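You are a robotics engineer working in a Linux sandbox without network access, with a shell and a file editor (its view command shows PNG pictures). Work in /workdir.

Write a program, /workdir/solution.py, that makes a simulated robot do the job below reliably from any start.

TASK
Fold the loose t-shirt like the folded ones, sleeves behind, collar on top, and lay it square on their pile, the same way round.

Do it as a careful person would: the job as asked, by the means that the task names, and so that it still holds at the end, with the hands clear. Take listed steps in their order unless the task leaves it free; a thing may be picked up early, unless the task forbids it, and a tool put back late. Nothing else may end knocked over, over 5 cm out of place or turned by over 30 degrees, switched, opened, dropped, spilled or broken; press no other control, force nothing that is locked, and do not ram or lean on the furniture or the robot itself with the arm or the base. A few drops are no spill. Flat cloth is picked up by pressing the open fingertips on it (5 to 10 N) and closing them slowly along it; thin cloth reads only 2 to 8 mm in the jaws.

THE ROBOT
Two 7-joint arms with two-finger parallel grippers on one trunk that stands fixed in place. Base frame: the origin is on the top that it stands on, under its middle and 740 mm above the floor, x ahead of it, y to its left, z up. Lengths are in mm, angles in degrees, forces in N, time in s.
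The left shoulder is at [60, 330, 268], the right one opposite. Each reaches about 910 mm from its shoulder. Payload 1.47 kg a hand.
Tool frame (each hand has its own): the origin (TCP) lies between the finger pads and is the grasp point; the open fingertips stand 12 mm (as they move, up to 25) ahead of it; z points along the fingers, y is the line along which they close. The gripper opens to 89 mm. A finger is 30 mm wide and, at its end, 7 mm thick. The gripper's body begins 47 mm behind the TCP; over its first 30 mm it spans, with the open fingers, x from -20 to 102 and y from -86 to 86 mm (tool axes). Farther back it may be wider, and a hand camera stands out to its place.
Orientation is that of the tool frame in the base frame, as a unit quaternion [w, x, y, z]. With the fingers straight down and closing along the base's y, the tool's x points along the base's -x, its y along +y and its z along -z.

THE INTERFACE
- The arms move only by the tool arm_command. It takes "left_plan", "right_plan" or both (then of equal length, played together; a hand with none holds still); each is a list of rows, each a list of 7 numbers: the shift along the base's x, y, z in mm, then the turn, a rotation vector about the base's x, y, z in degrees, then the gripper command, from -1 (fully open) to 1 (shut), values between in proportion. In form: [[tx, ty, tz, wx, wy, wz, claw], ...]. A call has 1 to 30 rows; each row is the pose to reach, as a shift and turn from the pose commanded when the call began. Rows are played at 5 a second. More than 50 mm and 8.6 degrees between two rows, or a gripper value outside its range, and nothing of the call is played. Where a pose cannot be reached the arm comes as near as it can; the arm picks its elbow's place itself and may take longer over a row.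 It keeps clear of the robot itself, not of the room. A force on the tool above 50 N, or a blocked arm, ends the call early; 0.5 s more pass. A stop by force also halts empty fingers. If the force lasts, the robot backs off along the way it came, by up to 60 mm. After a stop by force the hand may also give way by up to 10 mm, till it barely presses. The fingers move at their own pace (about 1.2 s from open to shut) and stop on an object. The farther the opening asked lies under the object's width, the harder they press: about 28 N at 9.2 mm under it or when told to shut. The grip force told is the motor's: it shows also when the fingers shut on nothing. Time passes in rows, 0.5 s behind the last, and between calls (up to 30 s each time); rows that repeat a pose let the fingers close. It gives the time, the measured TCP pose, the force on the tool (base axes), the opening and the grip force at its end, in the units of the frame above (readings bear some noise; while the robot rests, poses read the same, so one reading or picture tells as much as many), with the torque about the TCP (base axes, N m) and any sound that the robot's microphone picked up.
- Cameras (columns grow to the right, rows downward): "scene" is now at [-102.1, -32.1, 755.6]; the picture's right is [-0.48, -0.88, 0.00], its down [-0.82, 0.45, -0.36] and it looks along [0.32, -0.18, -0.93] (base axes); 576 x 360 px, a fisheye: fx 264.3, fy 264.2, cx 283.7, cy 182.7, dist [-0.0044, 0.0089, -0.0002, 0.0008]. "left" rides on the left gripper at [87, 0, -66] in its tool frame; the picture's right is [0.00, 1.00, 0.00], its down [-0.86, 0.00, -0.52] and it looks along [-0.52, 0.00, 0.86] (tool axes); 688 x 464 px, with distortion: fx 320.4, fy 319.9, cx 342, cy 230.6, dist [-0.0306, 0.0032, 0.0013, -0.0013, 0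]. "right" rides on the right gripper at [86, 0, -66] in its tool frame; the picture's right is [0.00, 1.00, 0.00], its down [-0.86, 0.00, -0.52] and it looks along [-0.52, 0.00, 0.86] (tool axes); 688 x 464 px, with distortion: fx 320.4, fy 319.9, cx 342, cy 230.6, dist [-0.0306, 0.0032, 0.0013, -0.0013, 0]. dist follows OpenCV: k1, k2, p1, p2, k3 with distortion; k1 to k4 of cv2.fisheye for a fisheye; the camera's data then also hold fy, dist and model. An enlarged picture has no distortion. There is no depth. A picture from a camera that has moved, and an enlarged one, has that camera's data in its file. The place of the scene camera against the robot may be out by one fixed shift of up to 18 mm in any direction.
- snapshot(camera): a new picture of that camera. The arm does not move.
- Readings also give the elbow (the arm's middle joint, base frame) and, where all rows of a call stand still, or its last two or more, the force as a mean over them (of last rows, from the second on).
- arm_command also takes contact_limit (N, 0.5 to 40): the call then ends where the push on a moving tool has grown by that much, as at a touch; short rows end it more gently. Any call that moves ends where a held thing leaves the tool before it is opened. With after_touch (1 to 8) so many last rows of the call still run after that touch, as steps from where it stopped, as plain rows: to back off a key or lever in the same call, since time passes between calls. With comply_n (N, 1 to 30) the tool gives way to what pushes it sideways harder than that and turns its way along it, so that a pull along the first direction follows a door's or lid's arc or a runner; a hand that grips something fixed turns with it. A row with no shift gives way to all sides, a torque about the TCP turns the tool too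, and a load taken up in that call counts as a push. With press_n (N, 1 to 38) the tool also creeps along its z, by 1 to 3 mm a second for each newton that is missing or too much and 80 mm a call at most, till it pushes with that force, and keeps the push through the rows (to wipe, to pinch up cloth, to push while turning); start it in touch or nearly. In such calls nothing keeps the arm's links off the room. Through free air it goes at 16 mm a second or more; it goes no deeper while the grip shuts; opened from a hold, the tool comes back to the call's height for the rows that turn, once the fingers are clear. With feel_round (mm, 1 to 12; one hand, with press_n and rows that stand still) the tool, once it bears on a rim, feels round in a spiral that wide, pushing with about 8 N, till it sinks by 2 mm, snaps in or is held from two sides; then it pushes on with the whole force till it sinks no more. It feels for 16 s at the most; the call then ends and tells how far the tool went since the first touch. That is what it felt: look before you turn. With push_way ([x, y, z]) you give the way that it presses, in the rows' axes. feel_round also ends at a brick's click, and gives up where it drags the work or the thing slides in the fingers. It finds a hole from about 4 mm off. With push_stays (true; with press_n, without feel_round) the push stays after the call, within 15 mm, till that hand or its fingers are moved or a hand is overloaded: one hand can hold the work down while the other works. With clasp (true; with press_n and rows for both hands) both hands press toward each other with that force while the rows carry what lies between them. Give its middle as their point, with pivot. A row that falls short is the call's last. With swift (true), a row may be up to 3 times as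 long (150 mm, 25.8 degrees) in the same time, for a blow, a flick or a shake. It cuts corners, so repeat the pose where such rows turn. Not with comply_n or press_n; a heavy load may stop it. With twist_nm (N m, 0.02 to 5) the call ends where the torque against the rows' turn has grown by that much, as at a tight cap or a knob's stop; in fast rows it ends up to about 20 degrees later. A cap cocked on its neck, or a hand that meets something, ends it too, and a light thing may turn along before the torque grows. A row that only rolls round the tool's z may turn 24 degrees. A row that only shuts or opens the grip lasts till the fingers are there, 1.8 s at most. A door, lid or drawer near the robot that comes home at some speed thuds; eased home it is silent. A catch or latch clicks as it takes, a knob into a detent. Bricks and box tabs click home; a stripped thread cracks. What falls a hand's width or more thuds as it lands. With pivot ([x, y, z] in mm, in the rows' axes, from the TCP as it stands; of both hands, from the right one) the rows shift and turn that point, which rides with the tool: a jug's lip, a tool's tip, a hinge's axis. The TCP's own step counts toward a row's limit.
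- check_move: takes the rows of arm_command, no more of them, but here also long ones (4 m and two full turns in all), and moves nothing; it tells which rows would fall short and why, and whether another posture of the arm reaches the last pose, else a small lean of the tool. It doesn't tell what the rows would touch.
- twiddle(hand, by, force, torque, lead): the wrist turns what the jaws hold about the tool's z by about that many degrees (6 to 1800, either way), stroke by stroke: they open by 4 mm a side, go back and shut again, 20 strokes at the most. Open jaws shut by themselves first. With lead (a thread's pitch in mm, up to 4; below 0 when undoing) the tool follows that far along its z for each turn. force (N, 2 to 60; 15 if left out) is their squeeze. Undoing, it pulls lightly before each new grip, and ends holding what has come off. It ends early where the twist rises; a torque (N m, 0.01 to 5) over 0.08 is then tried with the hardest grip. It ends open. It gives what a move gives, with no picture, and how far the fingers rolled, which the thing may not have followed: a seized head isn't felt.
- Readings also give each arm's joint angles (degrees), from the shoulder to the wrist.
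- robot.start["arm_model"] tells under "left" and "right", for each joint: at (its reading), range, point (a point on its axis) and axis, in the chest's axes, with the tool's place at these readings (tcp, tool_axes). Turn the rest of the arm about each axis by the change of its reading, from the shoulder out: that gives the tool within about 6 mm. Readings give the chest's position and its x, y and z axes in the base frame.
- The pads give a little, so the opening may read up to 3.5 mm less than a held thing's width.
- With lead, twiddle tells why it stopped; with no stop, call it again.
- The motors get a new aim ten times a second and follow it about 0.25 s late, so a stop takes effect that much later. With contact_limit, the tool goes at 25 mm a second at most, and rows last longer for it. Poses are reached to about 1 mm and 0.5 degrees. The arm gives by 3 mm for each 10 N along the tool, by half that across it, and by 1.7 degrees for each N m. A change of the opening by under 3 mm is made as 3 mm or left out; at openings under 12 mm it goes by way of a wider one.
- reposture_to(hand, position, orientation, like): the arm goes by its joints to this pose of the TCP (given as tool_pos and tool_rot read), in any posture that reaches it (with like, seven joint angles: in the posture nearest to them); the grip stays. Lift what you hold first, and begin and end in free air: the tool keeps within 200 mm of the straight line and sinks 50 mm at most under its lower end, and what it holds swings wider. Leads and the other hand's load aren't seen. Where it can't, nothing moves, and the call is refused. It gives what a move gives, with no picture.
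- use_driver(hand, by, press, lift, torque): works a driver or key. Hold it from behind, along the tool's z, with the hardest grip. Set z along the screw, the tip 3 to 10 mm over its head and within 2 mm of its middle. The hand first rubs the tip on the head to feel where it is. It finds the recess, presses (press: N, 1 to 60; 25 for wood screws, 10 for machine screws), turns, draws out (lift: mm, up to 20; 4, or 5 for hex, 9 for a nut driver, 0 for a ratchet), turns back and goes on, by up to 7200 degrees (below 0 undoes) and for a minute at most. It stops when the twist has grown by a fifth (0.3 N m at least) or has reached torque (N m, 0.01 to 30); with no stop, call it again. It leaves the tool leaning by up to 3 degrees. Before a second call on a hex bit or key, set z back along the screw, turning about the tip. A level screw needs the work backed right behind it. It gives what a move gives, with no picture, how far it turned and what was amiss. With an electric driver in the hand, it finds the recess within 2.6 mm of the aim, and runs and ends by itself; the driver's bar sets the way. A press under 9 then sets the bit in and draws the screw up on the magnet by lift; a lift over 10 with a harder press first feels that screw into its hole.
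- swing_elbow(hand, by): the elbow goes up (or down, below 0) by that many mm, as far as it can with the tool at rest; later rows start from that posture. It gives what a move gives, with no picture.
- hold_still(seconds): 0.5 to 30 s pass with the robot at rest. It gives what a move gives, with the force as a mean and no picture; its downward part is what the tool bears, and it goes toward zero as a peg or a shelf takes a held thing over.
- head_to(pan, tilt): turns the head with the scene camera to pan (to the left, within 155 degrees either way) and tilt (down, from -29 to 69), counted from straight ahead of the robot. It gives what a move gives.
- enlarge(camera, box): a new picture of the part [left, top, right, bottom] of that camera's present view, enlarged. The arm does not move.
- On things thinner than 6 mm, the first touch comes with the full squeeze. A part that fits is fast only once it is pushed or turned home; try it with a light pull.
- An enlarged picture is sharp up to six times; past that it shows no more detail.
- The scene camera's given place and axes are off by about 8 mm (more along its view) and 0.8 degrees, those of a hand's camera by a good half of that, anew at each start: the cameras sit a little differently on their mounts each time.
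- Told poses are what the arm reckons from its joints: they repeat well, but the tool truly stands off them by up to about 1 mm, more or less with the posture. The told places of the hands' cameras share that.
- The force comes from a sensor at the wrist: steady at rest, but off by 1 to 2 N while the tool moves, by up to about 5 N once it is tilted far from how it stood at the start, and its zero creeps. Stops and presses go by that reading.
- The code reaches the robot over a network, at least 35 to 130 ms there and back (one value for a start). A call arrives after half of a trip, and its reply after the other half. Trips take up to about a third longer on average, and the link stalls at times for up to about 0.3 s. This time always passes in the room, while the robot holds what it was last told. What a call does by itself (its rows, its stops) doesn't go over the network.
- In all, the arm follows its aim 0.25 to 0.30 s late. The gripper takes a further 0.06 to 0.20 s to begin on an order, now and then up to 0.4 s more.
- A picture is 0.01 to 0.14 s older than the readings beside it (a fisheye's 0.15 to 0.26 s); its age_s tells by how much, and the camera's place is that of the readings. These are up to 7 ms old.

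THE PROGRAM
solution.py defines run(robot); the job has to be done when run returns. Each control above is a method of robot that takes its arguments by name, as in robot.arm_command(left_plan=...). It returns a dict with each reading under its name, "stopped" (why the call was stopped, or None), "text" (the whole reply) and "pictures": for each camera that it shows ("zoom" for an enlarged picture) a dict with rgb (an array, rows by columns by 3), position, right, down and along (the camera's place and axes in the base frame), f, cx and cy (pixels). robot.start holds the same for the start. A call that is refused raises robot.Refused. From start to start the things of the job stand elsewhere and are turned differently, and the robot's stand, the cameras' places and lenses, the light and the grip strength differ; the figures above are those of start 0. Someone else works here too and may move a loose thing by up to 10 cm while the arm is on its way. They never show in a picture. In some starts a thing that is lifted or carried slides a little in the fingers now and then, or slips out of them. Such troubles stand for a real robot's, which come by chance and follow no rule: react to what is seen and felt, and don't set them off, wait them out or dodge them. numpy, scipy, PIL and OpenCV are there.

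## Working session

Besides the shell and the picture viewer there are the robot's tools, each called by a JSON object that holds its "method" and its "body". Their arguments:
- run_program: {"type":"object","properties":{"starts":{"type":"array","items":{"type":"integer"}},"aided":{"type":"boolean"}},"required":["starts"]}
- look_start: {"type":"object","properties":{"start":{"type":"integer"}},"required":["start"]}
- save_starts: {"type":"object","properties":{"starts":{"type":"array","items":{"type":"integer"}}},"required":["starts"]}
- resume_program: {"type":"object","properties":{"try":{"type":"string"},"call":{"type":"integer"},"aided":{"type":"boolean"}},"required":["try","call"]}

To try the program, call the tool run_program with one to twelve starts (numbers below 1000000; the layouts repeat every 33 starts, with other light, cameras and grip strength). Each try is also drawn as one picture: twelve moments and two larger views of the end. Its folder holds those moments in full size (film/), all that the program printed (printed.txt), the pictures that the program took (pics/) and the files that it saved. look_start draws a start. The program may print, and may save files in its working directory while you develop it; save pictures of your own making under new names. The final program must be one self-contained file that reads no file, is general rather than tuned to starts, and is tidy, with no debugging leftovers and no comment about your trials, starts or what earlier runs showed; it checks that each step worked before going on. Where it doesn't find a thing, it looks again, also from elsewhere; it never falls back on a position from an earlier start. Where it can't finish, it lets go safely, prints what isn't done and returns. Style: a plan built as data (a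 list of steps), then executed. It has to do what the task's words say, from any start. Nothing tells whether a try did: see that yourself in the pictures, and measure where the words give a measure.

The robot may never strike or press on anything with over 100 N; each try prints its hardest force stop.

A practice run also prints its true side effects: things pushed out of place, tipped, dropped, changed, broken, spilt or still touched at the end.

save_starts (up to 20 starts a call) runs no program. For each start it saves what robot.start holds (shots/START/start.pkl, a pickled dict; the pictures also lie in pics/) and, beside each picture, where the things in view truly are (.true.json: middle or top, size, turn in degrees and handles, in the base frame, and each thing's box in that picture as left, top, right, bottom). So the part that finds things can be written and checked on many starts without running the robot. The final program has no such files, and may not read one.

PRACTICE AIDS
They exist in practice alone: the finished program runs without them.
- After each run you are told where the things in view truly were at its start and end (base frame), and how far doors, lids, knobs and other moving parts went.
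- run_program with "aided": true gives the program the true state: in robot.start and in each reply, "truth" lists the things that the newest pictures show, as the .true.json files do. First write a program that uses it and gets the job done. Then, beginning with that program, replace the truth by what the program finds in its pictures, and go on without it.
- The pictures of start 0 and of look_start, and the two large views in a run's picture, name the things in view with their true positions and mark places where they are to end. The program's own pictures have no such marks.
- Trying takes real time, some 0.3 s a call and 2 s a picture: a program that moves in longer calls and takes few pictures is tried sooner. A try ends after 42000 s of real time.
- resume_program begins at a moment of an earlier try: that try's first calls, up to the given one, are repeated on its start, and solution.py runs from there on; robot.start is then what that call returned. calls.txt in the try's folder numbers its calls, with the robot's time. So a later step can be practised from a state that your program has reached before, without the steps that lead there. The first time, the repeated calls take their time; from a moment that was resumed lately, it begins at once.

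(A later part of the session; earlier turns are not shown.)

```bash
cd /workdir && cat src/d_moves.py
```

```text
# ---------------------------------------------------------------- moves
# Each function gives {hand: paths}: the ways in which one move can be made.

def shared_out(pair):
    """The ways in which the hands can share two frames without crossing."""
    return [dict(zip(SIDE, (one, other))) for one, other in (pair, pair[::-1])
            if one.origin[1] > other.origin[1] - 60]


def drawing_out(hand, tip, surface, tail):
    """Lifts the shirt by a tip and lays it out in a line, from `tail` to that frame's right."""
    paths = []
    for yaw, tilt, reach in product((0, 180, 40, -40, 140, -140), (0, 15, -15, 28), (0, 30)):
        lean = reach * direction(bearing(tail.origin - BASE[hand]))
        skew = wrap(2 * yaw) / 2
        path = pinch_path(tip.at(0, -20), tip.heading + yaw, tilt * direction(tip.heading + skew),
                          surface, cost=abs(skew) / 9 + abs(tilt) / 5 + reach / 30)
        path.to(tip.at(0, -70), surface + 170, lean=(0, 0))
        path.to(tail.at(-10, 0), 455, wrap(tail.heading - tip.heading), lean)
        paths.append(path.to(tail.at(40, 0), 405).to(tail.at(-395, 0), 16, lean=(0, 0)).release())
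    return {hand: paths}


TAUT_KEY = SHUT_KEY + 2  # toward this key, stretching and laying pull the cloth taut


def stretching(tips, site, table_end):
    """Hangs the shirt between two tips and lays it down with its lower edge open."""
    span = np.clip(norm(tips["left"].origin - tips["right"].origin) - 60, 210, 400)
    far = min(table_end - 45, 450) - site.origin[0]
    options = {hand: [] for hand in SIDE}
    for (hand, side), yaw, stoop in product(SIDE.items(), (0, 180, 35, -35), (0, 25)):
        tip, out = tips[hand], side * 235
        path = pinch_path(tip.at(0, -13), tip.heading + yaw, surface=2.5,
                          cost=stoop / 25 + 3 * (yaw % 180 > 0))
        path.to(site.at(side * span / 2, 380 - site.origin[0]), 355,
                wrap(site.heading + side * 90 - tip.heading))
        path.to(site.at(out, 380 - site.origin[0]), pace=4.5)
        path.to(site.at(out, far - 240), 335, lean=-stoop * site.along)
        path.to(site.at(out, far - 20), 130, lean=(0, 0))
        options[hand].append(path.to(site.at(out, far), 25).release())
    return options


def laying_flat(tips, site, table_end, walled):
    """Lifts the shirt by two neighbouring corners and draws it flat, the rest trailing.

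    Where there is no wall, it is drawn in over the table's edge.
    """
    line = tips["left"].origin - tips["right"].origin
    span, turn = np.clip(norm(line) - 50, 210, 260), wrap(site.heading + 90 - bearing(line))
    end = table_end - site.origin[0]
    if walled:
        way = [(end - 55, 435, 25), (end - 65, 395, 25), (355, 365, 10), (130, 125, -10)]
    else:
        way = [(end + 50, 395, 15), (end + 50, 175, 0), (end - 60, 55, 0)]
    options = {hand: [] for hand in SIDE}
    yaws, tilts = (90, -90, 60, -60, 120, -120), (0, 15, -15)
    for (hand, side), yaw, tilt in product(SIDE.items(), yaws, tilts):
        tip = tips[hand]
        path = pinch_path(tip.at(0, -18), tip.heading + yaw, tilt * direction(tip.heading + yaw),
                          cost=abs(tilt) / 5 + abs(abs(yaw) - 90) / 7)
        path.to(site.at(side * span / 2, 260), 425, turn, (0, 0))
        path.to(site.at(side * 141, 260), pace=4.5)
        for along, z, lean in way:
            path.to(site.at(side * 142, along), z, lean=lean * site.along)
        path.to(site.at(side * 143, 24), 15, lean=-22 * site.along)
        options[hand].append(path.release(10 * site.along))
    return options


def folding_side(body, side, half_width):
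    """Folds one side of the shirt, held at sleeve and hem, on to the back."""
    options = {hand: [] for hand in SIDE}
    for (hand, hand_side), flip, tilt in product(SIDE.items(), (0, 180), (0, -12, 12, -20)):
        across, along, slack = TUNE["sleeve"] if hand_side == side else (half_width - 16, 35, 10)
        target = PILE_WIDTH + slack - across
        path = pinch_path(body.at(side * across, along), body.heading + flip, tilt * body.along,
                          cost=abs(tilt) / 5)
        path.arc(body.at(side * target, along), 13, 0.44 * (across - target), 8)
        options[hand].append(path.release())
    return options


def folding_half(body, length, pull, cost):
    """Folds the shoulders down to the hem, after drawing the shirt along by `pull`."""
    grip = length - TUNE["grip"]
    options = {hand: [] for hand in SIDE}
    for (hand, side), skew, stoop in product(SIDE.items(), (0, 15), (0, 15)):
        outward = body.heading + side * (90 - skew)
        path = pinch_path(body.at(side * TUNE["across"], grip), outward, -4 * direction(outward),
                          surface=1, gap=TUNE["hgap"], cost=cost + skew / 8 + stoop / 5)
        out = side * (TUNE["across"] + TUNE["apart"])
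        path.to(body.at(out, grip + pull), 25, pace=25)
        path.arc(body.at(out, pull + TUNE["land"]), TUNE["hz"], 130, 12, -stoop * body.along)
        options[hand].append(path.release(-TUNE["away"] * body.along, TUNE["wipe"]))
    return options


def sliding(way, surface):
    """For each hand: sets the spread fingertips on the first frame and leads it along `way`."""
    paths = []
    for yaw, tilt in product((0, 90, 180, -90), (0, 14, -14, 26, -26)):
        touch = surface - 13 + 0.27 * abs(tilt)
        path = Path(way[0].origin, surface + HOVER, way[0].heading + yaw,
                    tilt * direction(way[0].heading + yaw), cost=yaw % 180 / 45 + abs(tilt) / 7)
        path.to(z=touch + 10).to(z=touch, rows=2)
        for last, place in zip(way, way[1:]):
            path.to(place.origin, turn=wrap(place.heading - last.heading),
                    lean=tilt * direction(place.heading + yaw), pace=18)
        paths.append(path.to(z=surface + HOVER))
    return [{hand: paths} for hand in SIDE]


def turning_round(packet, goal):
    """Slides the packet to `goal` while it turns, either way round."""
    middle, half = (packet.origin + goal.origin) / 2, (packet.heading + goal.heading) / 2
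    return [options for turn in (0, 180)
            for options in sliding([packet, Frame(middle, half + turn), goal], 8)]


def carrying(fold, surface, target, top, stoop, recline):
    """Hangs the packet from the ends of its folded edge and lays it down, collar first.

    `fold` and `target` lie in the middle of that edge, at heights `surface` and `top`,
    and head for the collar. The fingers point that way by `stoop` as the packet touches
    down, and by `recline` at the end.
    """
    turn, high = wrap(target.heading - fold.heading), PILE_HEIGHT + 255
    lifted, entry = fold.shifted(0, 60), target.shifted(0, PILE_LENGTH + TUNE["slip"])
    over = target.shifted(0, PILE_LENGTH / 2)
    way = [(lifted, surface + 170, 0), (lifted, high, 0)]
    way += [(Frame(lifted.origin + share * (over.origin - lifted.origin),
                   fold.heading + share * turn), high, 0) for share in (1 / 3, 2 / 3, 1)]
    way += [(entry, top + 245, stoop), (entry, top + 215, stoop),
            (target.shifted(0, PILE_LENGTH - 60), top + 175, stoop),
            (target.shifted(0, TUNE["stop"]), top + TUNE["drop"], recline)]
    options = {hand: [] for hand in SIDE}
    tilts = (4, 4), (15, 15), (-8, -8), (4, 25), (15, 38), (4, -15)
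    lags = (0, 0.6) if abs(turn) > 10 else (0,)
    for (hand, side), (tilt, later), lag in product(fold.sides(), tilts, lags):
        path = pinch_path(fold.at(side * TUNE["cacross"], TUNE["inset"]), fold.heading + side * 90,
                          -side * tilt * fold.across, surface + 4, gap=TUNE["gap"],
                          cost=abs(tilt - 4) / 8 + abs(later - tilt) / 12 + lag * abs(turn) / 10 + stoop / 60 + abs(TUNE["recline"] - recline) / 25)
        heading = fold.heading
        for (place, z, lean), slant in zip(way, np.interp(range(9), (1, 4), (tilt, later))):
            path.to(place.at(side * (TUNE["cacross"] + TUNE["capart"]), 0), z, (1 - lag) * wrap(place.heading - heading),
                    lean * place.along - side * slant * place.across, pace=25)
            heading = place.heading
        options[hand].append(path.release(-max(recline, 15) * target.along, TUNE["cwipe"]))
    return options


def carries(fold, surface, goal, top):
    """All ways to carry the packet so that its middle comes to lie on `goal`."""
    target = goal.shifted(0, -PILE_LENGTH / 2)
    return [carrying(fold, surface, target, top, *leans) for leans in TUNE["leans"]]


# ---------------------------------------------------------------- room to work

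def folding_site(table_end, walled):
    """The frame at the hem of the flat shirt."""
    return Frame((np.clip(table_end - (505 if walled else 420), 55, 115), 0), 0)


def packet_place(table_end, walled):
    """Where the packet is best carried from; it then heads about as the pile does."""
    if walled:
        return Frame((table_end - 175, 0), 0)
    return Frame((min(table_end - 175, 285), 0), 180)


def berth(pile):
    """The nearest place for the pile beside the flat shirt that both hands can reach."""
    x, y = pile.origin
    square = 180 * round(pile.heading / 180)
    return Frame((np.clip(x, *TUNE["bx"]), np.sign(y) * np.clip(abs(y), 355, 385)),
                 square + np.clip(pile.heading - square, -4, 4))


def way_round_base(start, goal):
    """A way between two places of the pile that keeps it clear of the arm's base."""
    near, far = sorted((start, goal), key=lambda place: place.origin[0])
    return [start, Frame((far.origin[0], near.origin[1]), near.heading), goal]


def drawing_line(pile, table_end, walled):
    """Where the tail of the drawn-out shirt should lie, to keep it off the pile."""
    lines = []
    for x, y in product(range(250, int(table_end) - (150 if walled else 100), 20),
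                        range(30, 311, 20)):
        tail = Frame((x, y), 0)
        line = tail.at(np.linspace(0, -400, 12), -25)
        reach = min(norm(line - base).min() for base in BASE.values())
        lines.append((abs(x - 330) / 40 + abs(y - 150) / 100 + shortfall(reach, 300, 15)
                      + shortfall(pile_distance(pile, line).min(), 130, 15), tail))
    return min(lines, key=lambda line: line[0])[1]
```

```bash
cd /workdir && cat src/e_job.py; cat dev/hook.py dev/h_which.py dev/h_var.py dev/build.sh
```

```text
# ---------------------------------------------------------------- the job

class Job:
    """The steps of the job, and what they have found out so far."""

    def __init__(self, robot):
        self.arms = Arms(robot)
        self.eye = Eye(self.arms)
        self.table_end, self.walled = None, False
        self.pile = None         # where the pile is now
        self.home = None         # where it stood, once it has been slid from there
        self.site = None         # where the shirt is folded
        self.body = None         # where it has come to lie there
        self.print_to_fold = None
        self.seen = None         # the shirt's shape, as long as nothing has touched it

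    # Looking and handling.

    def shape(self, near=None, z=6):
        """Finds the loose shirt, looking from other places if need be."""
        if self.seen is not None:
            return self.seen
        near = self.site.at(0, 215) if near is None else near
        for place in (near, (330, -200), (330, 200), (200, 0)):
            for _ in range(2):
                reachable = SIDE[self.eye.hand] * np.clip(SIDE[self.eye.hand] * place[1], -90, 420)
                try:
                    view = self.eye.look(np.array([np.clip(place[0], 240, 430), reachable]))
                    self.seen = Shape(view, self.pile, self.table_end, z)
                except Trouble:
                    break
                if self.seen.whole:
                    return self.seen
                place = self.seen.middle
        if self.seen is None:
            raise Trouble("the loose shirt is not to be seen")
        return self.seen

    def handle(self, *alternatives, taut=False):
        """Pinches the shirt and makes a move with it. If it slips, it is laid back."""
        self.seen = None
        paths = self.arms.stage(*alternatives)
        self.arms.pinch(paths)
        try:
            if taut:
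                self.arms.play(paths, SHUT_KEY + 1, TAUT_KEY - 1)
                self.arms.pull_taut(paths, TAUT_KEY)
            self.arms.play(paths, (TAUT_KEY if taut else SHUT_KEY) + 1)
        except Trouble:
            self.arms.put_back(paths)
            raise

    def look_at_pile(self):
        outward = bearing(self.pile.origin - BASE[self.eye.hand])
        return self.eye.look(self.pile.origin, 440, outward + np.array([0, 60, -60, 120, -120]))

    def measure_pile(self):
        piles = self.look_at_pile().piles()
        piles = [pile for pile in piles if norm(pile.origin - self.pile.origin) < 130]
        if not piles:
            raise Trouble("the pile is not to be seen")
        self.pile = piles[0]

    def measure_full_pile(self):
        outline = Shape(self.look_at_pile(), None, self.table_end, PILE_HEIGHT + 6)
        self.pile, _, _ = outline.box(self.pile.heading + np.arange(-40, 41))

    def slide(self, alternatives, force):
        """Presses the fingertips on something with `force` and slides it over the table."""
        self.seen = None
        paths = self.arms.stage(*alternatives)
        self.arms.press(paths, force)
        self.arms.play(paths, SHUT_KEY)

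    def slide_pile(self, goal, surface, force, measure):
        """Slides the pile until it is seen to stand at `goal`."""
        for _ in range(4):
            if (norm(self.pile.origin - goal.origin) < 20
                    and abs(wrap(self.pile.heading - goal.heading)) < 10):
                return
            self.home = self.home or self.pile
            try:
                self.slide(sliding(way_round_base(self.pile, goal), surface), force)
                self.pile = goal
            except NoWay:
                raise
            except Trouble:
                hand, = self.arms.courses
                self.pile = Frame(self.arms.aim[hand][:2], self.pile.heading)
                self.arms.let_go()
            measure()
        raise Trouble("the pile does not slide")

    def lay(self, *pairs):
        return [laying_flat(tips, self.site, self.table_end, self.walled)
                for pair in pairs for tips in shared_out(pair)]

    def stretch(self, pair):
        return [stretching(tips, self.site, self.table_end) for tips in shared_out(pair)]

    def draw(self, tip, surface=2):
        tail = drawing_line(self.pile, self.table_end, self.walled)
        return [drawing_out(hand, tip, surface, tail) for hand in SIDE]

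    def spreading_moves(self, shape, last):
        """The moves that suit how the shirt lies, best first, each with its kind.

        Drawing the shirt out brings two of its far ends to light; stretching these lets a
        third hang free; laying it by two neighbours opens the hem.
        """
        hem = shape.hem()
        if hem and last == "hem laid" and shape.face_up:
            yield "laid", self.lay(*([corner, shape.end(hem[0].heading + 45 + turn)]
                                     for corner, turn in zip(hem, (-120, 120))))
        if hem and last != "hem laid":
            yield "hem laid", self.lay(hem)
        if hem:
            yield "stretched", self.stretch([shape.end(hem[0].heading + 45 + turn)
                                             for turn in (90, -90)])
        elif last == "stretched":
            lowest = shape.end(180)
            near, far = sorted((shape.end(90), shape.end(-90)),
                               key=lambda end: norm(end.origin - lowest.origin))
            if norm(near.origin - lowest.origin) > 150:
                yield "laid", self.lay([lowest, near])
            yield "stretched", self.stretch([lowest, far])
        elif last == "drawn":
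            line, width, length = shape.box(range(45, 136, 5))
            if max(width, length) > 330:
                yield "stretched", self.stretch([
                    shape.end(line.heading + 90 * (width > length) + turn) for turn in (0, 180)])
        for tip in shape.tips():
            yield "drawn", self.draw(tip)

    def lies_flat(self, shape, allowance):
        self.body, length = shape.body(self.site)
        wanted = min(SHIRT_LENGTH - 6, self.table_end + 15 - self.body.origin[0]) - allowance
        sides = [shape.edge(self.body, side, 40, 340) for side in (1, -1)]
        return length > wanted and all(edge.min() > 135 and edge.max() > 205 - 4 * allowance
                                       for edge in sides)

    # The steps.

    def find_pile(self):
        for (x, y), hand in product(((300, 200), (240, 500), (110, 560), (400, 330)), SIDE):
            self.eye.hand = hand
            place = np.array([x, SIDE[hand] * y])
            piles = self.eye.look(place, yaws=(0, 60 * SIDE[hand])).piles()
            if piles:
                self.pile = piles[0]
                self.eye.hand = "left" if self.pile.origin[1] > 0 else "right"
                return
        raise Trouble("the pile is not to be seen")

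    def survey(self):
        ahead = np.array([575, 80 * SIDE[self.eye.hand]])
        view = self.eye.look(ahead - (105, 0))
        self.table_end, self.walled = view.table_edge(ahead)
        self.arms.walls = (-np.inf, self.table_end - 10) if self.walled else (REAR, np.inf)
        self.eye.calibrate(self.pile.at(0, -PRINT_TO_MIDDLE))
        self.table_end, _ = View(view.picture, self.eye.error).table_edge(ahead)
        self.site = folding_site(self.table_end, self.walled)
        self.measure_pile()

    def clear_site(self):
        if abs(pile_corners(self.pile)[:, 1]).min() < 245:
            self.fetch_pile()

    def fetch_pile(self):
        self.measure_pile()
        self.slide_pile(berth(self.pile), PILE_HEIGHT, 18, self.measure_pile)

    def spread(self):
        """Works toward a flat shirt. A move that fails twice gives way to the next best."""
        last, misses, lays = None, 0, 0
        for _ in range(45):
            shape = self.shape()
            if last == "hem laid" and shape.hem() and not shape.face_up:
                if self.lies_flat(shape, 4 * lays):
                    return
                lays += 1
            for kind, alternatives in list(self.spreading_moves(shape, last))[misses // 2:]:
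                try:
                    self.handle(*alternatives, taut=kind != "drawn")
                except NoWay:
                    continue
                except Trouble as trouble:
                    print(f"The shirt was not {kind}: {trouble}.")
                    self.arms.let_go()
                    misses += 1
                else:
                    last, misses = kind, 0
                break
            else:
                raise Undone("the shirt is out of reach")
        raise Undone("the shirt will not lie flat")

    def fold_side(self, side):
        shape = self.shape()
        left_edge = HEM_WIDTH / 2 + 5 if side > 0 else PILE_WIDTH / 2 + 2
        self.body = self.body.shifted(shape.edge(self.body, 1, 40, 200).mean() - left_edge, 0)
        half_width = shape.edge(self.body, side, 40, 60).mean()
        if abs(half_width - HEM_WIDTH / 2) > 30 or side > 0 and not shape.hem():
            raise Undone("the shirt no longer lies flat")
        self.handle(folding_side(self.body, side, half_width))
        if abs(self.shape(z=12).edge(self.body, side, 30, 370) - PILE_WIDTH / 2).max() > 25:
            raise Undone("the side is not folded straight")

    def fold_half(self):
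        shape = self.shape(z=12)
        if not shape.face_up:
            body, length = shape.body(self.body)
            if length < SHIRT_LENGTH - 35:
                raise Undone("the folded sides no longer lie flat")
            wanted = min(self.table_end - 60, 400) - body.at(0, length / 2 - 10)[0]
            self.handle(*(folding_half(body, length, pull, cost)
                          for cost, pull in enumerate(np.linspace(max(wanted, 10), 10, 4))))
        self.packet()

    def packet(self):
        """Checks the folded shirt on the table; gives its middle and its folded edge."""
        shape = self.shape(z=15)
        for mark in shape.view.prints(20):
            middle, width, length = shape.box(mark.heading + np.arange(-30, 31))
            across, along = middle.local(mark.origin)
            if (max(abs(width - PILE_WIDTH), abs(length - PILE_LENGTH)) < 26 and abs(across) < 20
                    and abs(length / 2 - along - PRINT_TO_COLLAR) < 17
                    and abs(wrap(mark.heading - middle.heading)) < 15):
                self.print_to_fold = along + length / 2
                return middle, middle.shifted(0, -length / 2)
        raise Undone("the folded shirt does not match the pile")

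    def turn_round(self):
        goal = packet_place(self.table_end, self.walled)
        for _ in range(4):
            middle, _ = self.packet()
            if abs(wrap(middle.heading - goal.heading)) < 20:
                return
            self.slide(turning_round(middle, goal), 5)
        raise Trouble("the folded shirt does not turn")

    def stack(self):
        _, fold = self.packet()
        self.handle(*carries(fold, 0, self.pile, PILE_HEIGHT))

    def inspect(self):
        """Checks the shirt on the pile, and takes it down again unless it lies square."""
        outline = Shape(self.look_at_pile(), None, self.table_end, PILE_HEIGHT + 6)
        overhang = pile_distance(self.pile, outline.points).max()
        for mark in outline.view.prints(PILE_HEIGHT + 18):
            fold = mark.shifted(0, -self.print_to_fold)
            offset = self.pile.local(fold.at(0, PILE_LENGTH / 2))
            skew = wrap(mark.heading - self.pile.heading)
            self.note = overhang, offset, skew
            if overhang < 25 and np.abs(offset).max() < 22 and abs(skew) < 12:
                return
            if overhang < 110:
                place = packet_place(self.table_end, self.walled)
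                self.handle(*carries(fold, PILE_HEIGHT, place, 0))
                raise Askew("the shirt did not lie square on the pile")
        self.handle(*(options for heading in (0, 90, -90)
                      for options in self.draw(Frame(self.pile.origin, heading), PILE_HEIGHT + 8)))
        raise Undone("the shirt came unfolded on the pile")

    def restore_pile(self):
        if self.home:
            self.slide_pile(self.home, PILE_HEIGHT + 8, TUNE["back"], self.measure_full_pile)

    def withdraw(self):
        self.arms.park()


PLAN = [
    ("find the pile", Job.find_pile, ()),
    ("measure the table and the pile", Job.survey, ()),
    ("make room to fold", Job.clear_site, ()),
    ("spread the shirt out face down", Job.spread, ()),
    ("fold the left side in", Job.fold_side, (1,)),
    ("fold the right side in", Job.fold_side, (-1,)),
    ("fold the shoulders to the hem", Job.fold_half, ()),
    ("turn the shirt the pile's way round", Job.turn_round, ()),
    ("bring the pile within reach", Job.fetch_pile, ()),
    ("lay the shirt on the pile", Job.stack, ()),
    ("check that it lies square", Job.inspect, ()),
    ("put the pile back", Job.restore_pile, ()),
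    ("take the hands away", Job.withdraw, ()),
]
RESUME_AT = {Undone: Job.spread, Askew: Job.fetch_pile}
SETBACKS = 12


def run(robot):
    job, step = Job(robot), 0
    for _ in range(SETBACKS):
        try:
            while step < len(PLAN):
                _, action, arguments = PLAN[step]
                action(job, *arguments)
                step += 1
            print("The shirt is folded and lies on the pile.")
            return
        except (Trouble, robot.Refused) as trouble:
            print(f"Setback while trying to {PLAN[step][0]}: {trouble}.")
            if type(trouble) in RESUME_AT:
                step = [action for _, action, _ in PLAN].index(RESUME_AT[type(trouble)])
        try:
            job.arms.let_go()
        except (Trouble, robot.Refused) as trouble:
            print(f"Setback while letting go: {trouble}.")
    print("Not done:", "; ".join(name for name, _, _ in PLAN[step:]) + ".")

# ================================================================ development hooks
import time as _time, traceback as _tb, sys as _sys, builtins as _bi
np.set_printoptions(precision=1, suppress=True, linewidth=250)
_LOG = open('log.txt', 'w'); _T0 = _time.time(); G = dict(n=0, truth={}, t=0, maps=0, job=None)
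def log(*a): _bi.print(*a, file=_LOG, flush=True)
def print(*a): log('PRINT', *a); _bi.print(*a)
class _R:
    def __init__(s, r): s._r = r; s.start = r.start; s.Refused = r.Refused; s.note(r.start)
    def note(s, o):
        for t in o.get('truth', []):
            if 'neck' in t: G['truth']['tee'] = t
            elif 'folded' in t['name']: G['truth']['top' if t['centre'][2] > 20 else 'low'] = t
    def __getattr__(s, name):
        def f(**k):
            t = _time.time(); G['n'] += 1
            if name == 'reposture_to' and t - _T0 > G.get('limit', 4200): raise _Stop
            try: o = getattr(s._r, name)(**k)
            except s.Refused as e: log(f"  #{G['n']} {name} REFUSED", str(e)[:200]); raise
            s.note(o); G['t'] = o.get('time', G['t'])
            hs = [h for h in SIDE if h + '_plan' in k or k.get('hand') == h]
            if hs: log(f"  #{G['n']} {name[:4]} r{_time.time()-t:.0f} t{G['t']}", *[f"{h[0]}{np.round(o[h+'_tool_pos']).astype(int).tolist()} F{o[h+'_force']} g{o[h+'_finger_gap']} q{np.round(o[h+'_joint angles']).astype(int).tolist()}".replace(', ', ',') for h in hs],
                       *(['DQ%.0f' % abs(np.subtract(k['like'], o[hs[0] + '_joint angles'])).max()] if 'like' in k and abs(np.subtract(k['like'], o[hs[0] + '_joint angles'])).max() > 6 else []), ('STOP ' + o['stopped'][:120]) if o.get('stopped') else '')
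            return o
        return f
def _wrapm(cls, name, after=None, before=None):
    old = getattr(cls, name)
    def new(self, *a, **k):
        if before: before(self, *a, **k)
        r = old(self, *a, **k)
        if after: after(self, r, *a, **k)
        return r
    setattr(cls, name, new)
Frame.__repr__ = lambda f: f"F({f.origin[0]:.1f},{f.origin[1]:.1f},{f.heading:.1f})"
def _ch(self, r, *a):
    who = [f.name for f in _tb.extract_stack()[:-2] if f.name not in ('new', 'run', 'stage', 'grip', 'handle', '<module>', '<genexpr>', '_step')][-2:]
    log(' plan', *who, 'NONE' if not r else f"cost {r[0][0]:.1f} " + ' '.join(f"{h[0]}:pc{r[0][1][h].path.cost:.1f},sw{np.degrees(r[0][1][h].swing):.0f},k{np.round(r[0][1][h].path.keys[0][:6]).astype(int).tolist()}" for h in r[0][2]))
_wrapm(Arms, 'choices', _ch)
def savemap(view, tag, z, mid=(300, 0), half=330, pts=None):
    cells, col = view.colours(np.array(mid, float), half, z)
    im = np.clip(col * 200 / max(np.percentile(col, 85), 30), 0, 255).astype(np.uint8)[::-1, ::-1, ::-1].copy()
    if pts is not None:
        m = np.zeros(im.shape[:2], np.uint8); ij = ((cells[-1, -1] - pts) / CELL).round().astype(int); ok = ((ij >= 0) & (ij < len(m))).all(1); m[ij[ok, 0], ij[ok, 1]] = 1
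        m = cv2.morphologyEx(m, cv2.MORPH_CLOSE, np.ones((2, 2)))
        cv2.drawContours(im, cv2.findContours(m, cv2.RETR_EXTERNAL, cv2.CHAIN_APPROX_NONE)[0], -1, (0, 255, 0), 1)
    G['maps'] += 1; cv2.imwrite(f"m{G['maps']:02d}_{G['n']}_{tag}.png", im)
def _sh(self, r, view, pile, end, z):
    t = G['truth'].get('tee')
    log(f" SHAPE m{G['maps']+1} #{G['n']} mid{self.middle} area{len(self.points)*4} up{self.face_up} whole{self.whole}", t and (np.array(t['own_corners']).astype(int).tolist(), t['neck'], t['lies_open'], t['top_z']))
    if t and z > 40: log(' FULL', G['truth'])
    savemap(view, G.get('step', ''), z, (300, np.clip(self.middle[1], -150, 150)), pts=self.points)
    import pickle; pickle.dump((vars(view), pile and (pile.origin, pile.heading), end, z, t), open(f"m{G['maps']:02d}.pkl", 'wb'))
_wrapm(Shape, '__init__', _sh)
def true_pile():
    t = G['truth'].get('top'); return t and Frame(t['centre'][:2], t['yaw'] + 90)
def _mp(self, r):
    t = true_pile(); log(' PILE', self.pile, t and f"err {np.array(t.local(self.pile.origin))} {wrap(self.pile.heading-t.heading):.1f}")
_wrapm(Job, 'measure_pile', _mp)
class _Stop(Exception): pass
def _mk(name, f):
    def _step(job, *a):
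        G['job'] = job; G['step'] = f.__name__
        if f.__name__ == G.get('stop'): raise _Stop
        log(f"STEP {name} #{G['n']} t{G['t']} real{_time.time()-_T0:.0f}"); f(job, *a)
        log(' STATE', dict(hand=job.eye.hand, error=job.eye.error.round(2).tolist(), **{k: v for k, v in vars(job).items() if k not in ('arms', 'eye', 'seen')}))
    _step.__name__ = f.__name__
    return _step
_run = run
def run(robot):
    r = _R(robot)
    if 'setup' in globals(): setup(r)
    for i, (n, f, a) in enumerate(PLAN):
        PLAN[i] = (n, _mk(n, f), a)
        RESUME_AT.update({k: PLAN[i][1] for k, v in RESUME_AT.items() if v is f})
    try: _run(r)
    except _Stop: pass
    except Exception: log(_tb.format_exc()); _bi.print(_tb.format_exc()[-400:])
    log(f"END t{G['t']} real{_time.time()-_T0:.0f}", G['truth'])
_wrapm(View, 'table_edge', lambda s, r, m: log(' EDGE', r))
_wrapm(Job, 'measure_full_pile', _mp)
STARTS= {3: [388.1, 53.3, 310.9, -31.2, 68.8], 23: [370.5, 511.4, 325.7, -0.3, 66.4], 33: [377.0, 105.5, 302.3, 7.0, 66.4], 8: [396.0, 504.2, 277.0, -8.6, 68.8], 5: [461.4, 368.4, 358.4, 9.3, 68.8], 17: [377.2, 103.7, 363.2, 18.8, 68.8], 26: [462.2, 16.7, 353.0, -33.9, 58.7], 27: [390.9, -23.1, 358.1, -56.0, 68.8], 63: [344.1, 308.8, 351.0, 3.8, 58.1], 21: [372.5, 484.4, 302.2, -4.4, 59.8], 9: [405.5, 495.9, 309.4, 49.2, 48.9], 2: [462.8, -5.7, 287.9, -8.9, 68.8], 70: [521.5, 323.7, 262.5, 39.5, 68.8], 57: [426.9, 179.6, 295.0, 25.1, 66.5], 90: [417.2, 198.5, 320.0, -20.1, 68.8], 11: [319.0, -27.8, 365.1, -1.3, 55.2], 13: [385.3, 512.0, 286.7, 35.7, 68.8], 6: [454.0, -89.3, 296.9, -35.6, 48.2], 14: [501.2, 35.2, 345.0, -19.0, 60.8], 85: [467.6, 440.0, 276.0, 48.3, 55.6], 19: [354.8, 296.4, 323.2, 19.7, 61.3], 29: [457.8, -65.9, 235.3, -2.8, 41.1], 30: [356.5, 337.7,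 324.1, 25.9, 58.7], 49: [458.0, 308.3, 271.1, 48.6, 53.2], 24: [351.1, 175.5, 335.1, -5.3, 51.7], 67: [340.1, 314.0, 342.4, 16.9, 49.0], 52: [477.1, 458.3, 262.3, -23.2, 68.8], 66: [458.8, 58.9, 351.0, -45.1, 50.7], 7: [462.5, -14.6, 257.3, -32.3, 51.1], 0: [380.6, 94.6, 343.0, -29.0, 68.8], 31: [462.4, -17.5, 321.8, -28.3, 57.8], 22: [462.4, 17.3, 275.4, 24.5, 68.8], 96: [373.1, 406.1, 361.6, 32.9, 66.9], 20: [398.0, 414.2, 354.5, 39.8, 68.8], 10: [377.0, 268.5, 315.3, 39.9, 47.3], 18: [410.6, 212.7, 296.9, -24.7, 68.8], 15: [376.8, 518.5, 365.2, 28.3, 56.7], 32: [318.7, -28.3, 365.0, -51.9, 68.8], 37: [318.4, 228.1, 364.7, 11.3, 53.2], 12: [395.7, 504.5, 298.0, 16.0, 58.2], 16: [421.2, 328.5, 303.0, 10.4, 46.0], 4: [357.0, 294.4, 337.1, 14.4, 65.0], 1: [434.5, 477.9, 342.8, -17.6, 46.7], 28: [454.3, -88.7, 298.6, -31.7, 68.8], 82: [403.5, 226.3, 269.7, 4.1, 47.6], 34: [427.2, 389.2, 264.6, 25.6, 68.8]}
def which(robot):
    v=np.array(robot.start['left_tool_pos']+robot.start['head pan, tilt']); return min(STARTS,key=lambda k:np.abs(v-STARTS[k]).sum())
def setup(r):
    s=which(r); A,B,C=(170,335,27),(190,332,27),(205,325,27)
    v={2:(A,14),4:(B,8),7:(C,22),9:(B,14),10:(C,8),11:(A,22),15:(C,14),21:(B,22),22:(A,8),27:(B,14),28:(C,14),30:(A,14)}[s]
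    TUNE.update(sleeve=v[0],back=v[1]); log('TUNE',s,v); G['limit']=4200
#!/bin/bash
# build.sh [hook file] : writes solution.py, and dev/sol.py without hooks
cd /workdir/src; cat a_head.py tune.py b_arms.py c_eye.py d_moves.py e_job.py > ../dev/sol.py; cp ../dev/sol.py ../solution.py
for f in "$@"; do cat ../dev/$f >> ../solution.py; done; python3 -m py_compile ../solution.py
```

```bash
cd /workdir && ls; ls runs 2>/dev/null | tail -15; sed -n '/^def sliding/,/^def turning/p' dev/src018/d_moves.py; sed -n '/^def berth/,/^def drawing_line/p' dev/src018/d_moves.py; sed -n '/def slide_pile/,/def lay/p' dev/src018/e_job.py;  sed -n '/def restore_pile/,/def withdraw/p' dev/src018/e_job.py; cat dev/mock.py
```

```text
__pycache__
dev
pics
runs
shots
solution.py
src
start0
view
019_start28
019_start7
019_start9
020_start10
020_start11
020_start15
020_start2
020_start21
020_start22
020_start27
020_start28
020_start30
020_start4
020_start7
020_start9
def sliding(pile, goal):
    """For each hand: pushes the pile at its foot, along the axis that leads to `goal`."""
    way = goal.origin - pile.origin
    heading = pile.heading + 90 * round((bearing(way) - pile.heading) / 90)
    distance = way @ direction(heading)
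    face = -(PILE_LENGTH if abs(direction(heading) @ pile.along) > 0.7 else PILE_WIDTH) / 2
    paths = []
    for flip, tilt, aside in product((0, 180), (28, 20, 10, 0), (0, 30, -30)):
        push = Frame(pile.origin, heading).shifted(aside, 0)
        behind = face - 15 + 0.26 * tilt
        path = Path(push.at(0, behind - 20), HOVER + PILE_HEIGHT, heading + flip,
                    tilt * push.along, cost=(28 - tilt) / 9 + abs(aside) / 7)
        path.to(z=50).to(z=0.27 * tilt - 8, pace=20)
        path.to(push.at(0, behind + distance), pace=14).to(push.at(0, behind + distance - 20))
        paths.append(path.to(z=HOVER + PILE_HEIGHT))
    return [{hand: paths} for hand in SIDE]


# ---------------------------------------------------------------- room to work

def folding_site(pile, table_end, walled):
    """The best place for the flat shirt beside the pile: (cost, frame at its hem)."""
    along = np.array([0, 60, 120, 180, 220, 250, 300, 360, 430])[:, None]
    across = np.outer([175] * 5 + [225] * 3 + [130], np.linspace(-1, 1, 8))
    best = Frame((np.clip(table_end - (510 if walled else 420), 55, 115), 0), 0)
    sites = [(np.inf, None)]
    for on, aside, turn in product((0, 20), range(-60, 61, 15), (0, -5, 5)):
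        site = Frame(best.at(aside, on), turn)
        if pile_distance(pile, site.at(across, along)).min() > 12:
            elbow_room = min(norm(site.at(side * 140, 25) - BASE[hand])
                             for hand, side in SIDE.items())
            sites.append(((aside / 30) ** 2 + (turn / 5) ** 2 + on / 15
                          + shortfall(elbow_room, 185, 10), site))
    return min(sites, key=lambda entry: entry[0])


def packet_place(site, table_end, walled):
    """Where the packet is best carried from; it then heads about as the pile does."""
    if walled:
        return Frame((table_end - 175, site.origin[1]), 0)
    return Frame((min(table_end - 175, 285), site.origin[1]), 180)


def make_room(pile, table_end, table_side, walled):
    """Sites to fold at, best first, each with the places that the pile is slid through."""
    ahead = np.sign(pile.along[0])
    aside = np.sign(pile.across[1] * pile.origin[1])
    bases = np.array(list(BASE.values()))
    plans = []
    for forward, sideways in product((0, *range(40, 281, 30)),
                                     (0, *range(30, 300, 20), *range(-30, -280, -20))):
        between = pile.shifted(0, ahead * forward)
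        place = between.shifted(aside * sideways, 0)
        stops = [between] * (forward != 0) + [place] * (sideways != 0)
        passing = [pile_distance(frame, bases).min() - BASE_RADIUS for frame in (
            [pile.shifted(0, ahead * forward * share) for share in np.linspace(0, 1, 6)]
            + [between.shifted(aside * sideways * share, 0) for share in np.linspace(0, 1, 8)])]
        if stops and (min(passing) < min(15, passing[0] - 2) or any(
                (abs(pile_corners(stop)) > (table_end + (-20 if walled else 30), table_side + 25)).any() for stop in stops)):
            continue
        grips = [(hand, place.at(side * 76, along * PILE_LENGTH / 2))
                 for hand, side in place.sides() for along in (1, -1)]
        own = [norm(grip - BASE[hand]) for hand, grip in grips]
        other = [norm(grip - BASE[OTHER[hand]]) for hand, grip in grips]
        awkward = (shortfall(min(own), 150, 30) + shortfall(min(other), 190, 30)
                   + shortfall(-max(own), -740, 35))
        if awkward < 12:
            cost, site = folding_site(place, table_end, walled)
            plans.append((cost + awkward + 1.5 * len(stops) + (forward + abs(sideways)) / 150
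                          + shortfall(passing[-1], 50, 35), site, stops))
    return [(site, stops) for _, site, stops in sorted(plans, key=lambda plan: plan[0]) if site]


def drawing_line(piles, table_end, walled):
    """Where the tail of the drawn-out shirt should lie, to keep it off all of `piles`."""
    lines = []
    for x, y in product(range(250, int(table_end) - (150 if walled else 100), 20), range(-110, 311, 20)):
        tail = Frame((x, y), 0)
        line = tail.at(np.linspace(0, -400, 12), -25)
        room = min(pile_distance(pile, line).min() for pile in piles)
        reach = min(norm(line - base).min() for base in BASE.values())
        lines.append((abs(x - 330) / 40 + abs(y - 150) / 100 + shortfall(room, 130, 15)
                      + shortfall(reach, 300, 15), tail))
    return min(lines, key=lambda line: line[0])[1]


    def slide_pile(self, goal):
        self.arms.play(self.arms.stage(*sliding(self.pile, goal)))
        self.pile = goal

    def difficulty(self, site, stops):
        """The cost of the hardest move if the pile is slid through `stops`."""
        places = [self.pile, *stops]
        hem = {hand: Frame(site.at(side * HEM_WIDTH / 2, 130), -side * 45)
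               for hand, side in SIDE.items()}
        fold = packet_place(site, self.table_end, self.walled).shifted(0, -PILE_LENGTH / 2)
        moves = [sliding(*slide) for slide in (*zip(places, stops), *zip(stops, places))]
        moves += [[laying_flat(hem, site, self.table_end, self.walled)],
                  carries(fold, 0, places[-1], PILE_HEIGHT)]
        return max(self.arms.cost(*move) for move in moves)

    # The steps.

    def find_pile(self):
        for (x, y), hand in product(((300, 200), (240, 500), (110, 560), (400, 330)), SIDE):
            self.eye.hand = hand
            place = np.array([x, SIDE[hand] * y])
            piles = self.eye.look(place, yaws=(0, 60 * SIDE[hand])).piles()
            if piles:
                self.pile = piles[0]
                self.eye.hand = "left" if self.pile.origin[1] > 0 else "right"
                return
        raise Trouble("the pile is not to be seen")

    def survey(self):
        ahead = np.array([575, 80 * SIDE[self.eye.hand]])
        view = self.eye.look(ahead - (105, 0))
        self.table_end, self.walled = view.table_edge(ahead, 0)
        self.arms.walls = (-np.inf, self.table_end - 10) if self.walled else (REAR, np.inf)
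        self.eye.calibrate(self.pile.at(0, -PRINT_TO_MIDDLE))
        self.table_end, _ = View(view.picture, self.eye.error).table_edge(ahead, 0)
        self.measure_pile()

    def choose_site(self):
        side = SIDE[self.eye.hand]
        view = self.eye.look(np.array([350, 480 * side]))
        table_side, _ = view.table_edge((300, 565 * side), 90 * side)
        table_side = max(table_side, abs(pile_corners(self.pile)[:, 1]).max())
        plans = []
        for site, stops in make_room(self.pile, self.table_end, table_side, self.walled)[:15]:
            plans.append((self.difficulty(site, stops), site, stops))
            if plans[-1][0] < WORST_COST / 2:
                break
        if not plans:
            raise Trouble("there is no room to fold the shirt")
        _, self.site, self.ahead = min(plans, key=lambda plan: plan[0])

    def draw_out(self):
        self.draw(self.shape().tips(), 2)

    def draw(self, tips, surface):
        """Lays the shirt out in a line, by the first of the tips that can be reached."""
        tail = drawing_line([self.pile, *self.ahead], self.table_end, self.walled)
        for tip in tips:
            try:
                self.handle(*(drawing_out(hand, tip, surface, tail) for hand in SIDE))
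            except NoWay:
                continue
            self.shape(tail.at(-200, 0))
            return
        raise NoWay("the shirt is out of reach")

    def clear_site(self):
        while self.ahead:
            start = self.pile
            self.slide_pile(self.ahead[0])
            self.measure_pile()
            self.behind.append(start)
            self.ahead.pop(0)
            self.seen = None

    def lies_flat(self, shape, allowance):
        self.body, length = shape.body(self.site)
        wanted = min(SHIRT_LENGTH - 6, self.table_end + 15 - self.body.origin[0]) - allowance
        sides = [shape.edge(self.body, side, 40, 340).min() for side in (1, -1)]
        return length > wanted and min(sides) > 135

    def next_tips(self, shape, hem, stretches):
        """The two parts that are the likeliest to be the sleeves; None on a close heap."""
        if hem:
            return [shape.end(hem[0].heading + 45 + turn) for turn in (90, -90)]
        if stretches:
            lowest = shape.end(self.site.heading + 180)
            ends = sorted((shape.end(self.site.heading + turn) for turn in (90, -90)),
                          key=lambda end: -norm(end.origin - lowest.origin))
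            return [lowest, ends[stretches % 4 == 0]]
        line, width, length = shape.box(range(45, 136, 5))
        if max(width, length) < 330:
            return None
        return [shape.end(line.heading + 90 * (width > length) + turn) for turn in (0, 180)]

    def spread(self):
        """Works toward a flat shirt with the move that suits how it lies."""
        laid, stretches = False, 0
        for moves in range(20):
            shape = self.shape()
            hem = shape.hem()
            flat = hem and laid and self.lies_flat(shape, moves)
            tips = self.next_tips(shape, hem, stretches)
            if flat and not shape.face_up:
                return
            try:
                if flat:
                    self.handle(turning_over(self.body, 1), turning_over(self.body, -1))
                    laid, stretches = False, 0
                elif hem and not laid:
                    self.handle(*(laying_flat(corners, self.site, self.table_end, self.walled)
                                  for corners in shared_out(hem)))
                    laid, stretches = True, 0
                elif tips:
                    self.handle(*(stretching(pair, self.site, self.table_end)
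                                  for pair in shared_out(tips)), taut=True)
                    laid, stretches = False, stretches + 1
                else:
                    raise NoWay("the heap is too close for two hands")
            except NoWay:
                self.draw(shape.tips(), 2)
                laid, stretches = False, 0
        raise Undone("the shirt will not lie flat")

    def fold_side(self, side):
        shape = self.shape()
        left_edge = HEM_WIDTH / 2 + 5 if side > 0 else PILE_WIDTH / 2 + 2
        self.body = self.body.shifted(shape.edge(self.body, 1, 40, 200).mean() - left_edge, 0)
        half_width = shape.edge(self.body, side, 40, 60).mean()
        if abs(half_width - HEM_WIDTH / 2) > 30 or side > 0 and not shape.hem():
            raise Undone("the shirt no longer lies flat")
        self.handle(folding_side(self.body, side, half_width))
        if abs(self.shape(z=12).edge(self.body, side, 30, 370) - PILE_WIDTH / 2).max() > 25:
            raise Undone("the side is not folded straight")

    def fold_half(self):
        shape = self.shape(z=12)
        if not shape.face_up:
            body, length = shape.body(self.body)
            if length < SHIRT_LENGTH - 35:
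                raise Undone("the folded sides no longer lie flat")
            wanted = min(self.table_end - 60, 400) - body.at(0, length / 2 - 10)[0]
            self.handle(*(folding_half(body, length, pull, cost)
                          for cost, pull in enumerate(np.linspace(max(wanted, 10), 10, 4))))
        self.packet()

    def packet(self):
        """Checks the folded shirt on the table; gives its middle and its folded edge."""
        shape = self.shape(z=15)
        for mark in shape.view.prints(20):
            middle, width, length = shape.box(mark.heading + np.arange(-30, 31))
            across, along = middle.local(mark.origin)
            if (max(abs(width - PILE_WIDTH), abs(length - PILE_LENGTH)) < 26 and abs(across) < 20
                    and abs(length / 2 - along - PRINT_TO_COLLAR) < 17
                    and abs(wrap(mark.heading - middle.heading)) < 15):
                self.print_to_fold = along + length / 2
                return middle, middle.shifted(0, -length / 2)
        raise Undone("the folded shirt does not match the pile")

    def turn_round(self):
        goal = packet_place(self.site, self.table_end, self.walled)
        for _ in range(3):
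            middle, _ = self.packet()
            if abs(wrap(middle.heading - goal.heading)) < 20:
                return
            self.seen = None
            paths = self.arms.stage(*spinning(middle, goal))
            self.arms.press(paths, TUNE["spinf"])
            self.arms.play(paths, SHUT_KEY)
        raise Trouble("the folded shirt does not turn")

    def stack(self):
        _, fold = self.packet()
        self.measure_pile()
        self.handle(*carries(fold, 0, self.pile, PILE_HEIGHT))

    def inspect(self):
        """Checks the shirt on the pile, and takes it down again unless it lies square."""
        outline = Shape(self.look_at_pile(), None, self.table_end, PILE_HEIGHT + 6)
        overhang = pile_distance(self.pile, outline.points).max()
        for mark in outline.view.prints(PILE_HEIGHT + 18):
            fold = mark.shifted(0, -self.print_to_fold)
            offset = self.pile.local(fold.at(0, PILE_LENGTH / 2))
            skew = wrap(mark.heading - self.pile.heading)
            self.note = overhang, offset, skew
            if overhang < 25 and np.abs(offset).max() < 22 and abs(skew) < 12:
                return
            if overhang < 110:
                place = packet_place(self.site, self.table_end, self.walled)
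                self.handle(*carries(fold, PILE_HEIGHT, place, 0))
                raise Askew("the shirt did not lie square on the pile")
        self.draw([Frame(self.pile.origin, heading) for heading in (0, 90, -90)], PILE_HEIGHT + 8)
        raise Undone("the shirt came unfolded on the pile")

    def restore_pile(self):
        for _ in range(6):
            if not self.behind:
                return
            self.slide_pile(self.behind[-1])
            self.measure_full_pile()
            if norm(self.pile.origin - self.behind[-1].origin) < (40 if self.behind[1:] else 25):
                self.behind.pop()
        raise Trouble("the pile is not back in its place")

    def withdraw(self):
        self.arms.park()


PLAN = [
    ("find the pile", Job.find_pile, ()),
    ("measure the table and the pile", Job.survey, ()),
    ("choose where to fold", Job.choose_site, ()),
    ("draw the heap out", Job.draw_out, ()),
    ("make room to fold", Job.clear_site, ()),
    ("spread the shirt out face down", Job.spread, ()),
    ("fold the left side in", Job.fold_side, (1,)),
    ("fold the right side in", Job.fold_side, (-1,)),
    ("fold the shoulders to the hem", Job.fold_half, ()),
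    ("turn the shirt the pile's way round", Job.turn_round, ()),
    ("lay the shirt on the pile", Job.stack, ()),
    ("check that it lies square", Job.inspect, ()),
    ("put the pile back", Job.restore_pile, ()),
    ("take the hands away", Job.withdraw, ()),
]
RESUME_AT = {Undone: Job.spread, Askew: Job.stack}
SETBACKS = 12


def run(robot):
    job, step = Job(robot), 0
    for _ in range(SETBACKS):
        try:
            while step < len(PLAN):
                _, action, arguments = PLAN[step]
                action(job, *arguments)
                step += 1
            print("The shirt is folded and lies on the pile.")
            return
        except (Trouble, robot.Refused) as trouble:
            print(f"Setback while trying to {PLAN[step][0]}: {trouble}.")
            if type(trouble) in RESUME_AT:
                step = [action for _, action, _ in PLAN].index(RESUME_AT[type(trouble)])
        try:
            job.arms.let_go()
        except (Trouble, robot.Refused) as trouble:
            print(f"Setback while letting go: {trouble}.")
    print("Not done:", "; ".join(name for name, _, _ in PLAN[step:]) + ".")
    def restore_pile(self):
        for _ in range(6):
            if not self.behind:
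                return
            self.slide_pile(self.behind[-1])
            self.measure_full_pile()
            if norm(self.pile.origin - self.behind[-1].origin) < (40 if self.behind[1:] else 25):
                self.behind.pop()
        raise Trouble("the pile is not back in its place")

    def withdraw(self):
import sys,pickle,time,os
from sol import *; import sol
from lay import *
from why import why
V=float(os.environ.get('V',1e9))
np.set_printoptions(precision=0,suppress=True,linewidth=200)
class Mock:
    class Refused(Exception): pass
    def __init__(s,st): s.start=pickle.load(open(f'/workdir/shots/{st}/start.pkl','rb'))
def best(A,*alts):
    r=A.choices(*alts); return r[0] if r else (np.inf,{},[])
def park(A):
    for h,c in best(A,{})[1].items(): A.reading[h+'_joint angles']=np.degrees(c.start)
P=lambda f:'(%.0f,%.0f)'%tuple(f.origin)
def test(st,only=None):
    T=truth(st); J=Job(Mock(st)); A=J.arms; pile=J.pile=Frame(T['top']['centre'][:2],T['top']['yaw']+90); walled=J.walled=pile.along[0]>0; end=J.table_end=EDGE[st]
    if walled: A.walls=(-np.inf,end-10)
    park(A); site=J.site=folding_site(end,walled); B=berth(pile); early=abs(pile_corners(pile)[:,1]).min()<245
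    out=[f"{st:2d} {P(pile)}{pile.heading%360:.0f}>{P(B)}{B.heading%360:.0f}{'*'*int(early)} site{P(site)}"]
    def rec(n,*alts):
        if only and n not in only: return
        c,ch,w=best(A,*alts); x=''
        if c>30 and V<1e9:
            sol.WORST_COST=1000; c,ch,w=best(A,*alts); sol.WORST_COST=30
        for h in w: x+=h[0]*(len(w)==1)+(f'/{ch[h].path.cost:.1f}' if ch[h].path.cost>1 else '')+'s'*int(np.isfinite(ch[h].swing))
        if c>6: out.append(f'{n}:{c:.0f}{x}'+('!!!' if c>30 else ''))
        if c>V and ch: out.append('\n'+why(A,ch)+'\n')
    c=np.array(T['tee']['centre'][:2]); a=np.array(T['tee']['own_corners'][3][:2]); tip=Frame(a,bearing(a-c)).shifted(0,30)
    J.pile=B if early else pile; tail=drawing_line(J.pile,end,walled); out.append(f'tail{P(tail)}')
    rec('draw',*J.draw(tip))
    rec('slide',*sliding(way_round_base(pile,B),42)); rec('back',*sliding(way_round_base(B,pile),50))
    rec('str',stretching({'left':Frame(tail.at(0,-80),100),'right':Frame(tail.at(-410,0),-80)},site,end))
    far=min(end-45,450)
    rec('lay',*J.lay([Frame((far-230,s*152),s*135) for s in (1,-1)]))
    rec('tiplay',*J.lay([Frame((far-230,70),180),Frame((far,255),90)])); rec('sidelay',*J.lay([Frame((site.origin[0]+10,152),135),Frame((site.origin[0]+320,152),45)]))
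    rec('farlay',*J.lay([Frame((far,s*152),s*45) for s in (1,-1)]))
    for s in(1,-1): rec('side',folding_side(site,s,152))
    rec('half',*(folding_half(site,436,p,c) for c,p in enumerate(np.linspace(max(min(end-60,400)-site.origin[0]-208,10),10,4))))
    rec('turn',*J.lay(*([Frame(site.at(s*152,0),s*135),Frame(site.at(s*235,325),s*60)] for s in(1,-1))))
    if walled: rec('spin',*turning_round(Frame(site.at(0,120),180),packet_place(end,walled)))
    rec('carry',*carries(packet_place(end,walled).shifted(0,-114),0,B,42))
    print(*out,flush=True)
if __name__=='__main__':
    only=[a for a in sys.argv[1:] if not a.isdigit()]
    for st in [int(a) for a in sys.argv[1:] if a.isdigit()] or sorted(EDGE): test(st,only)
```

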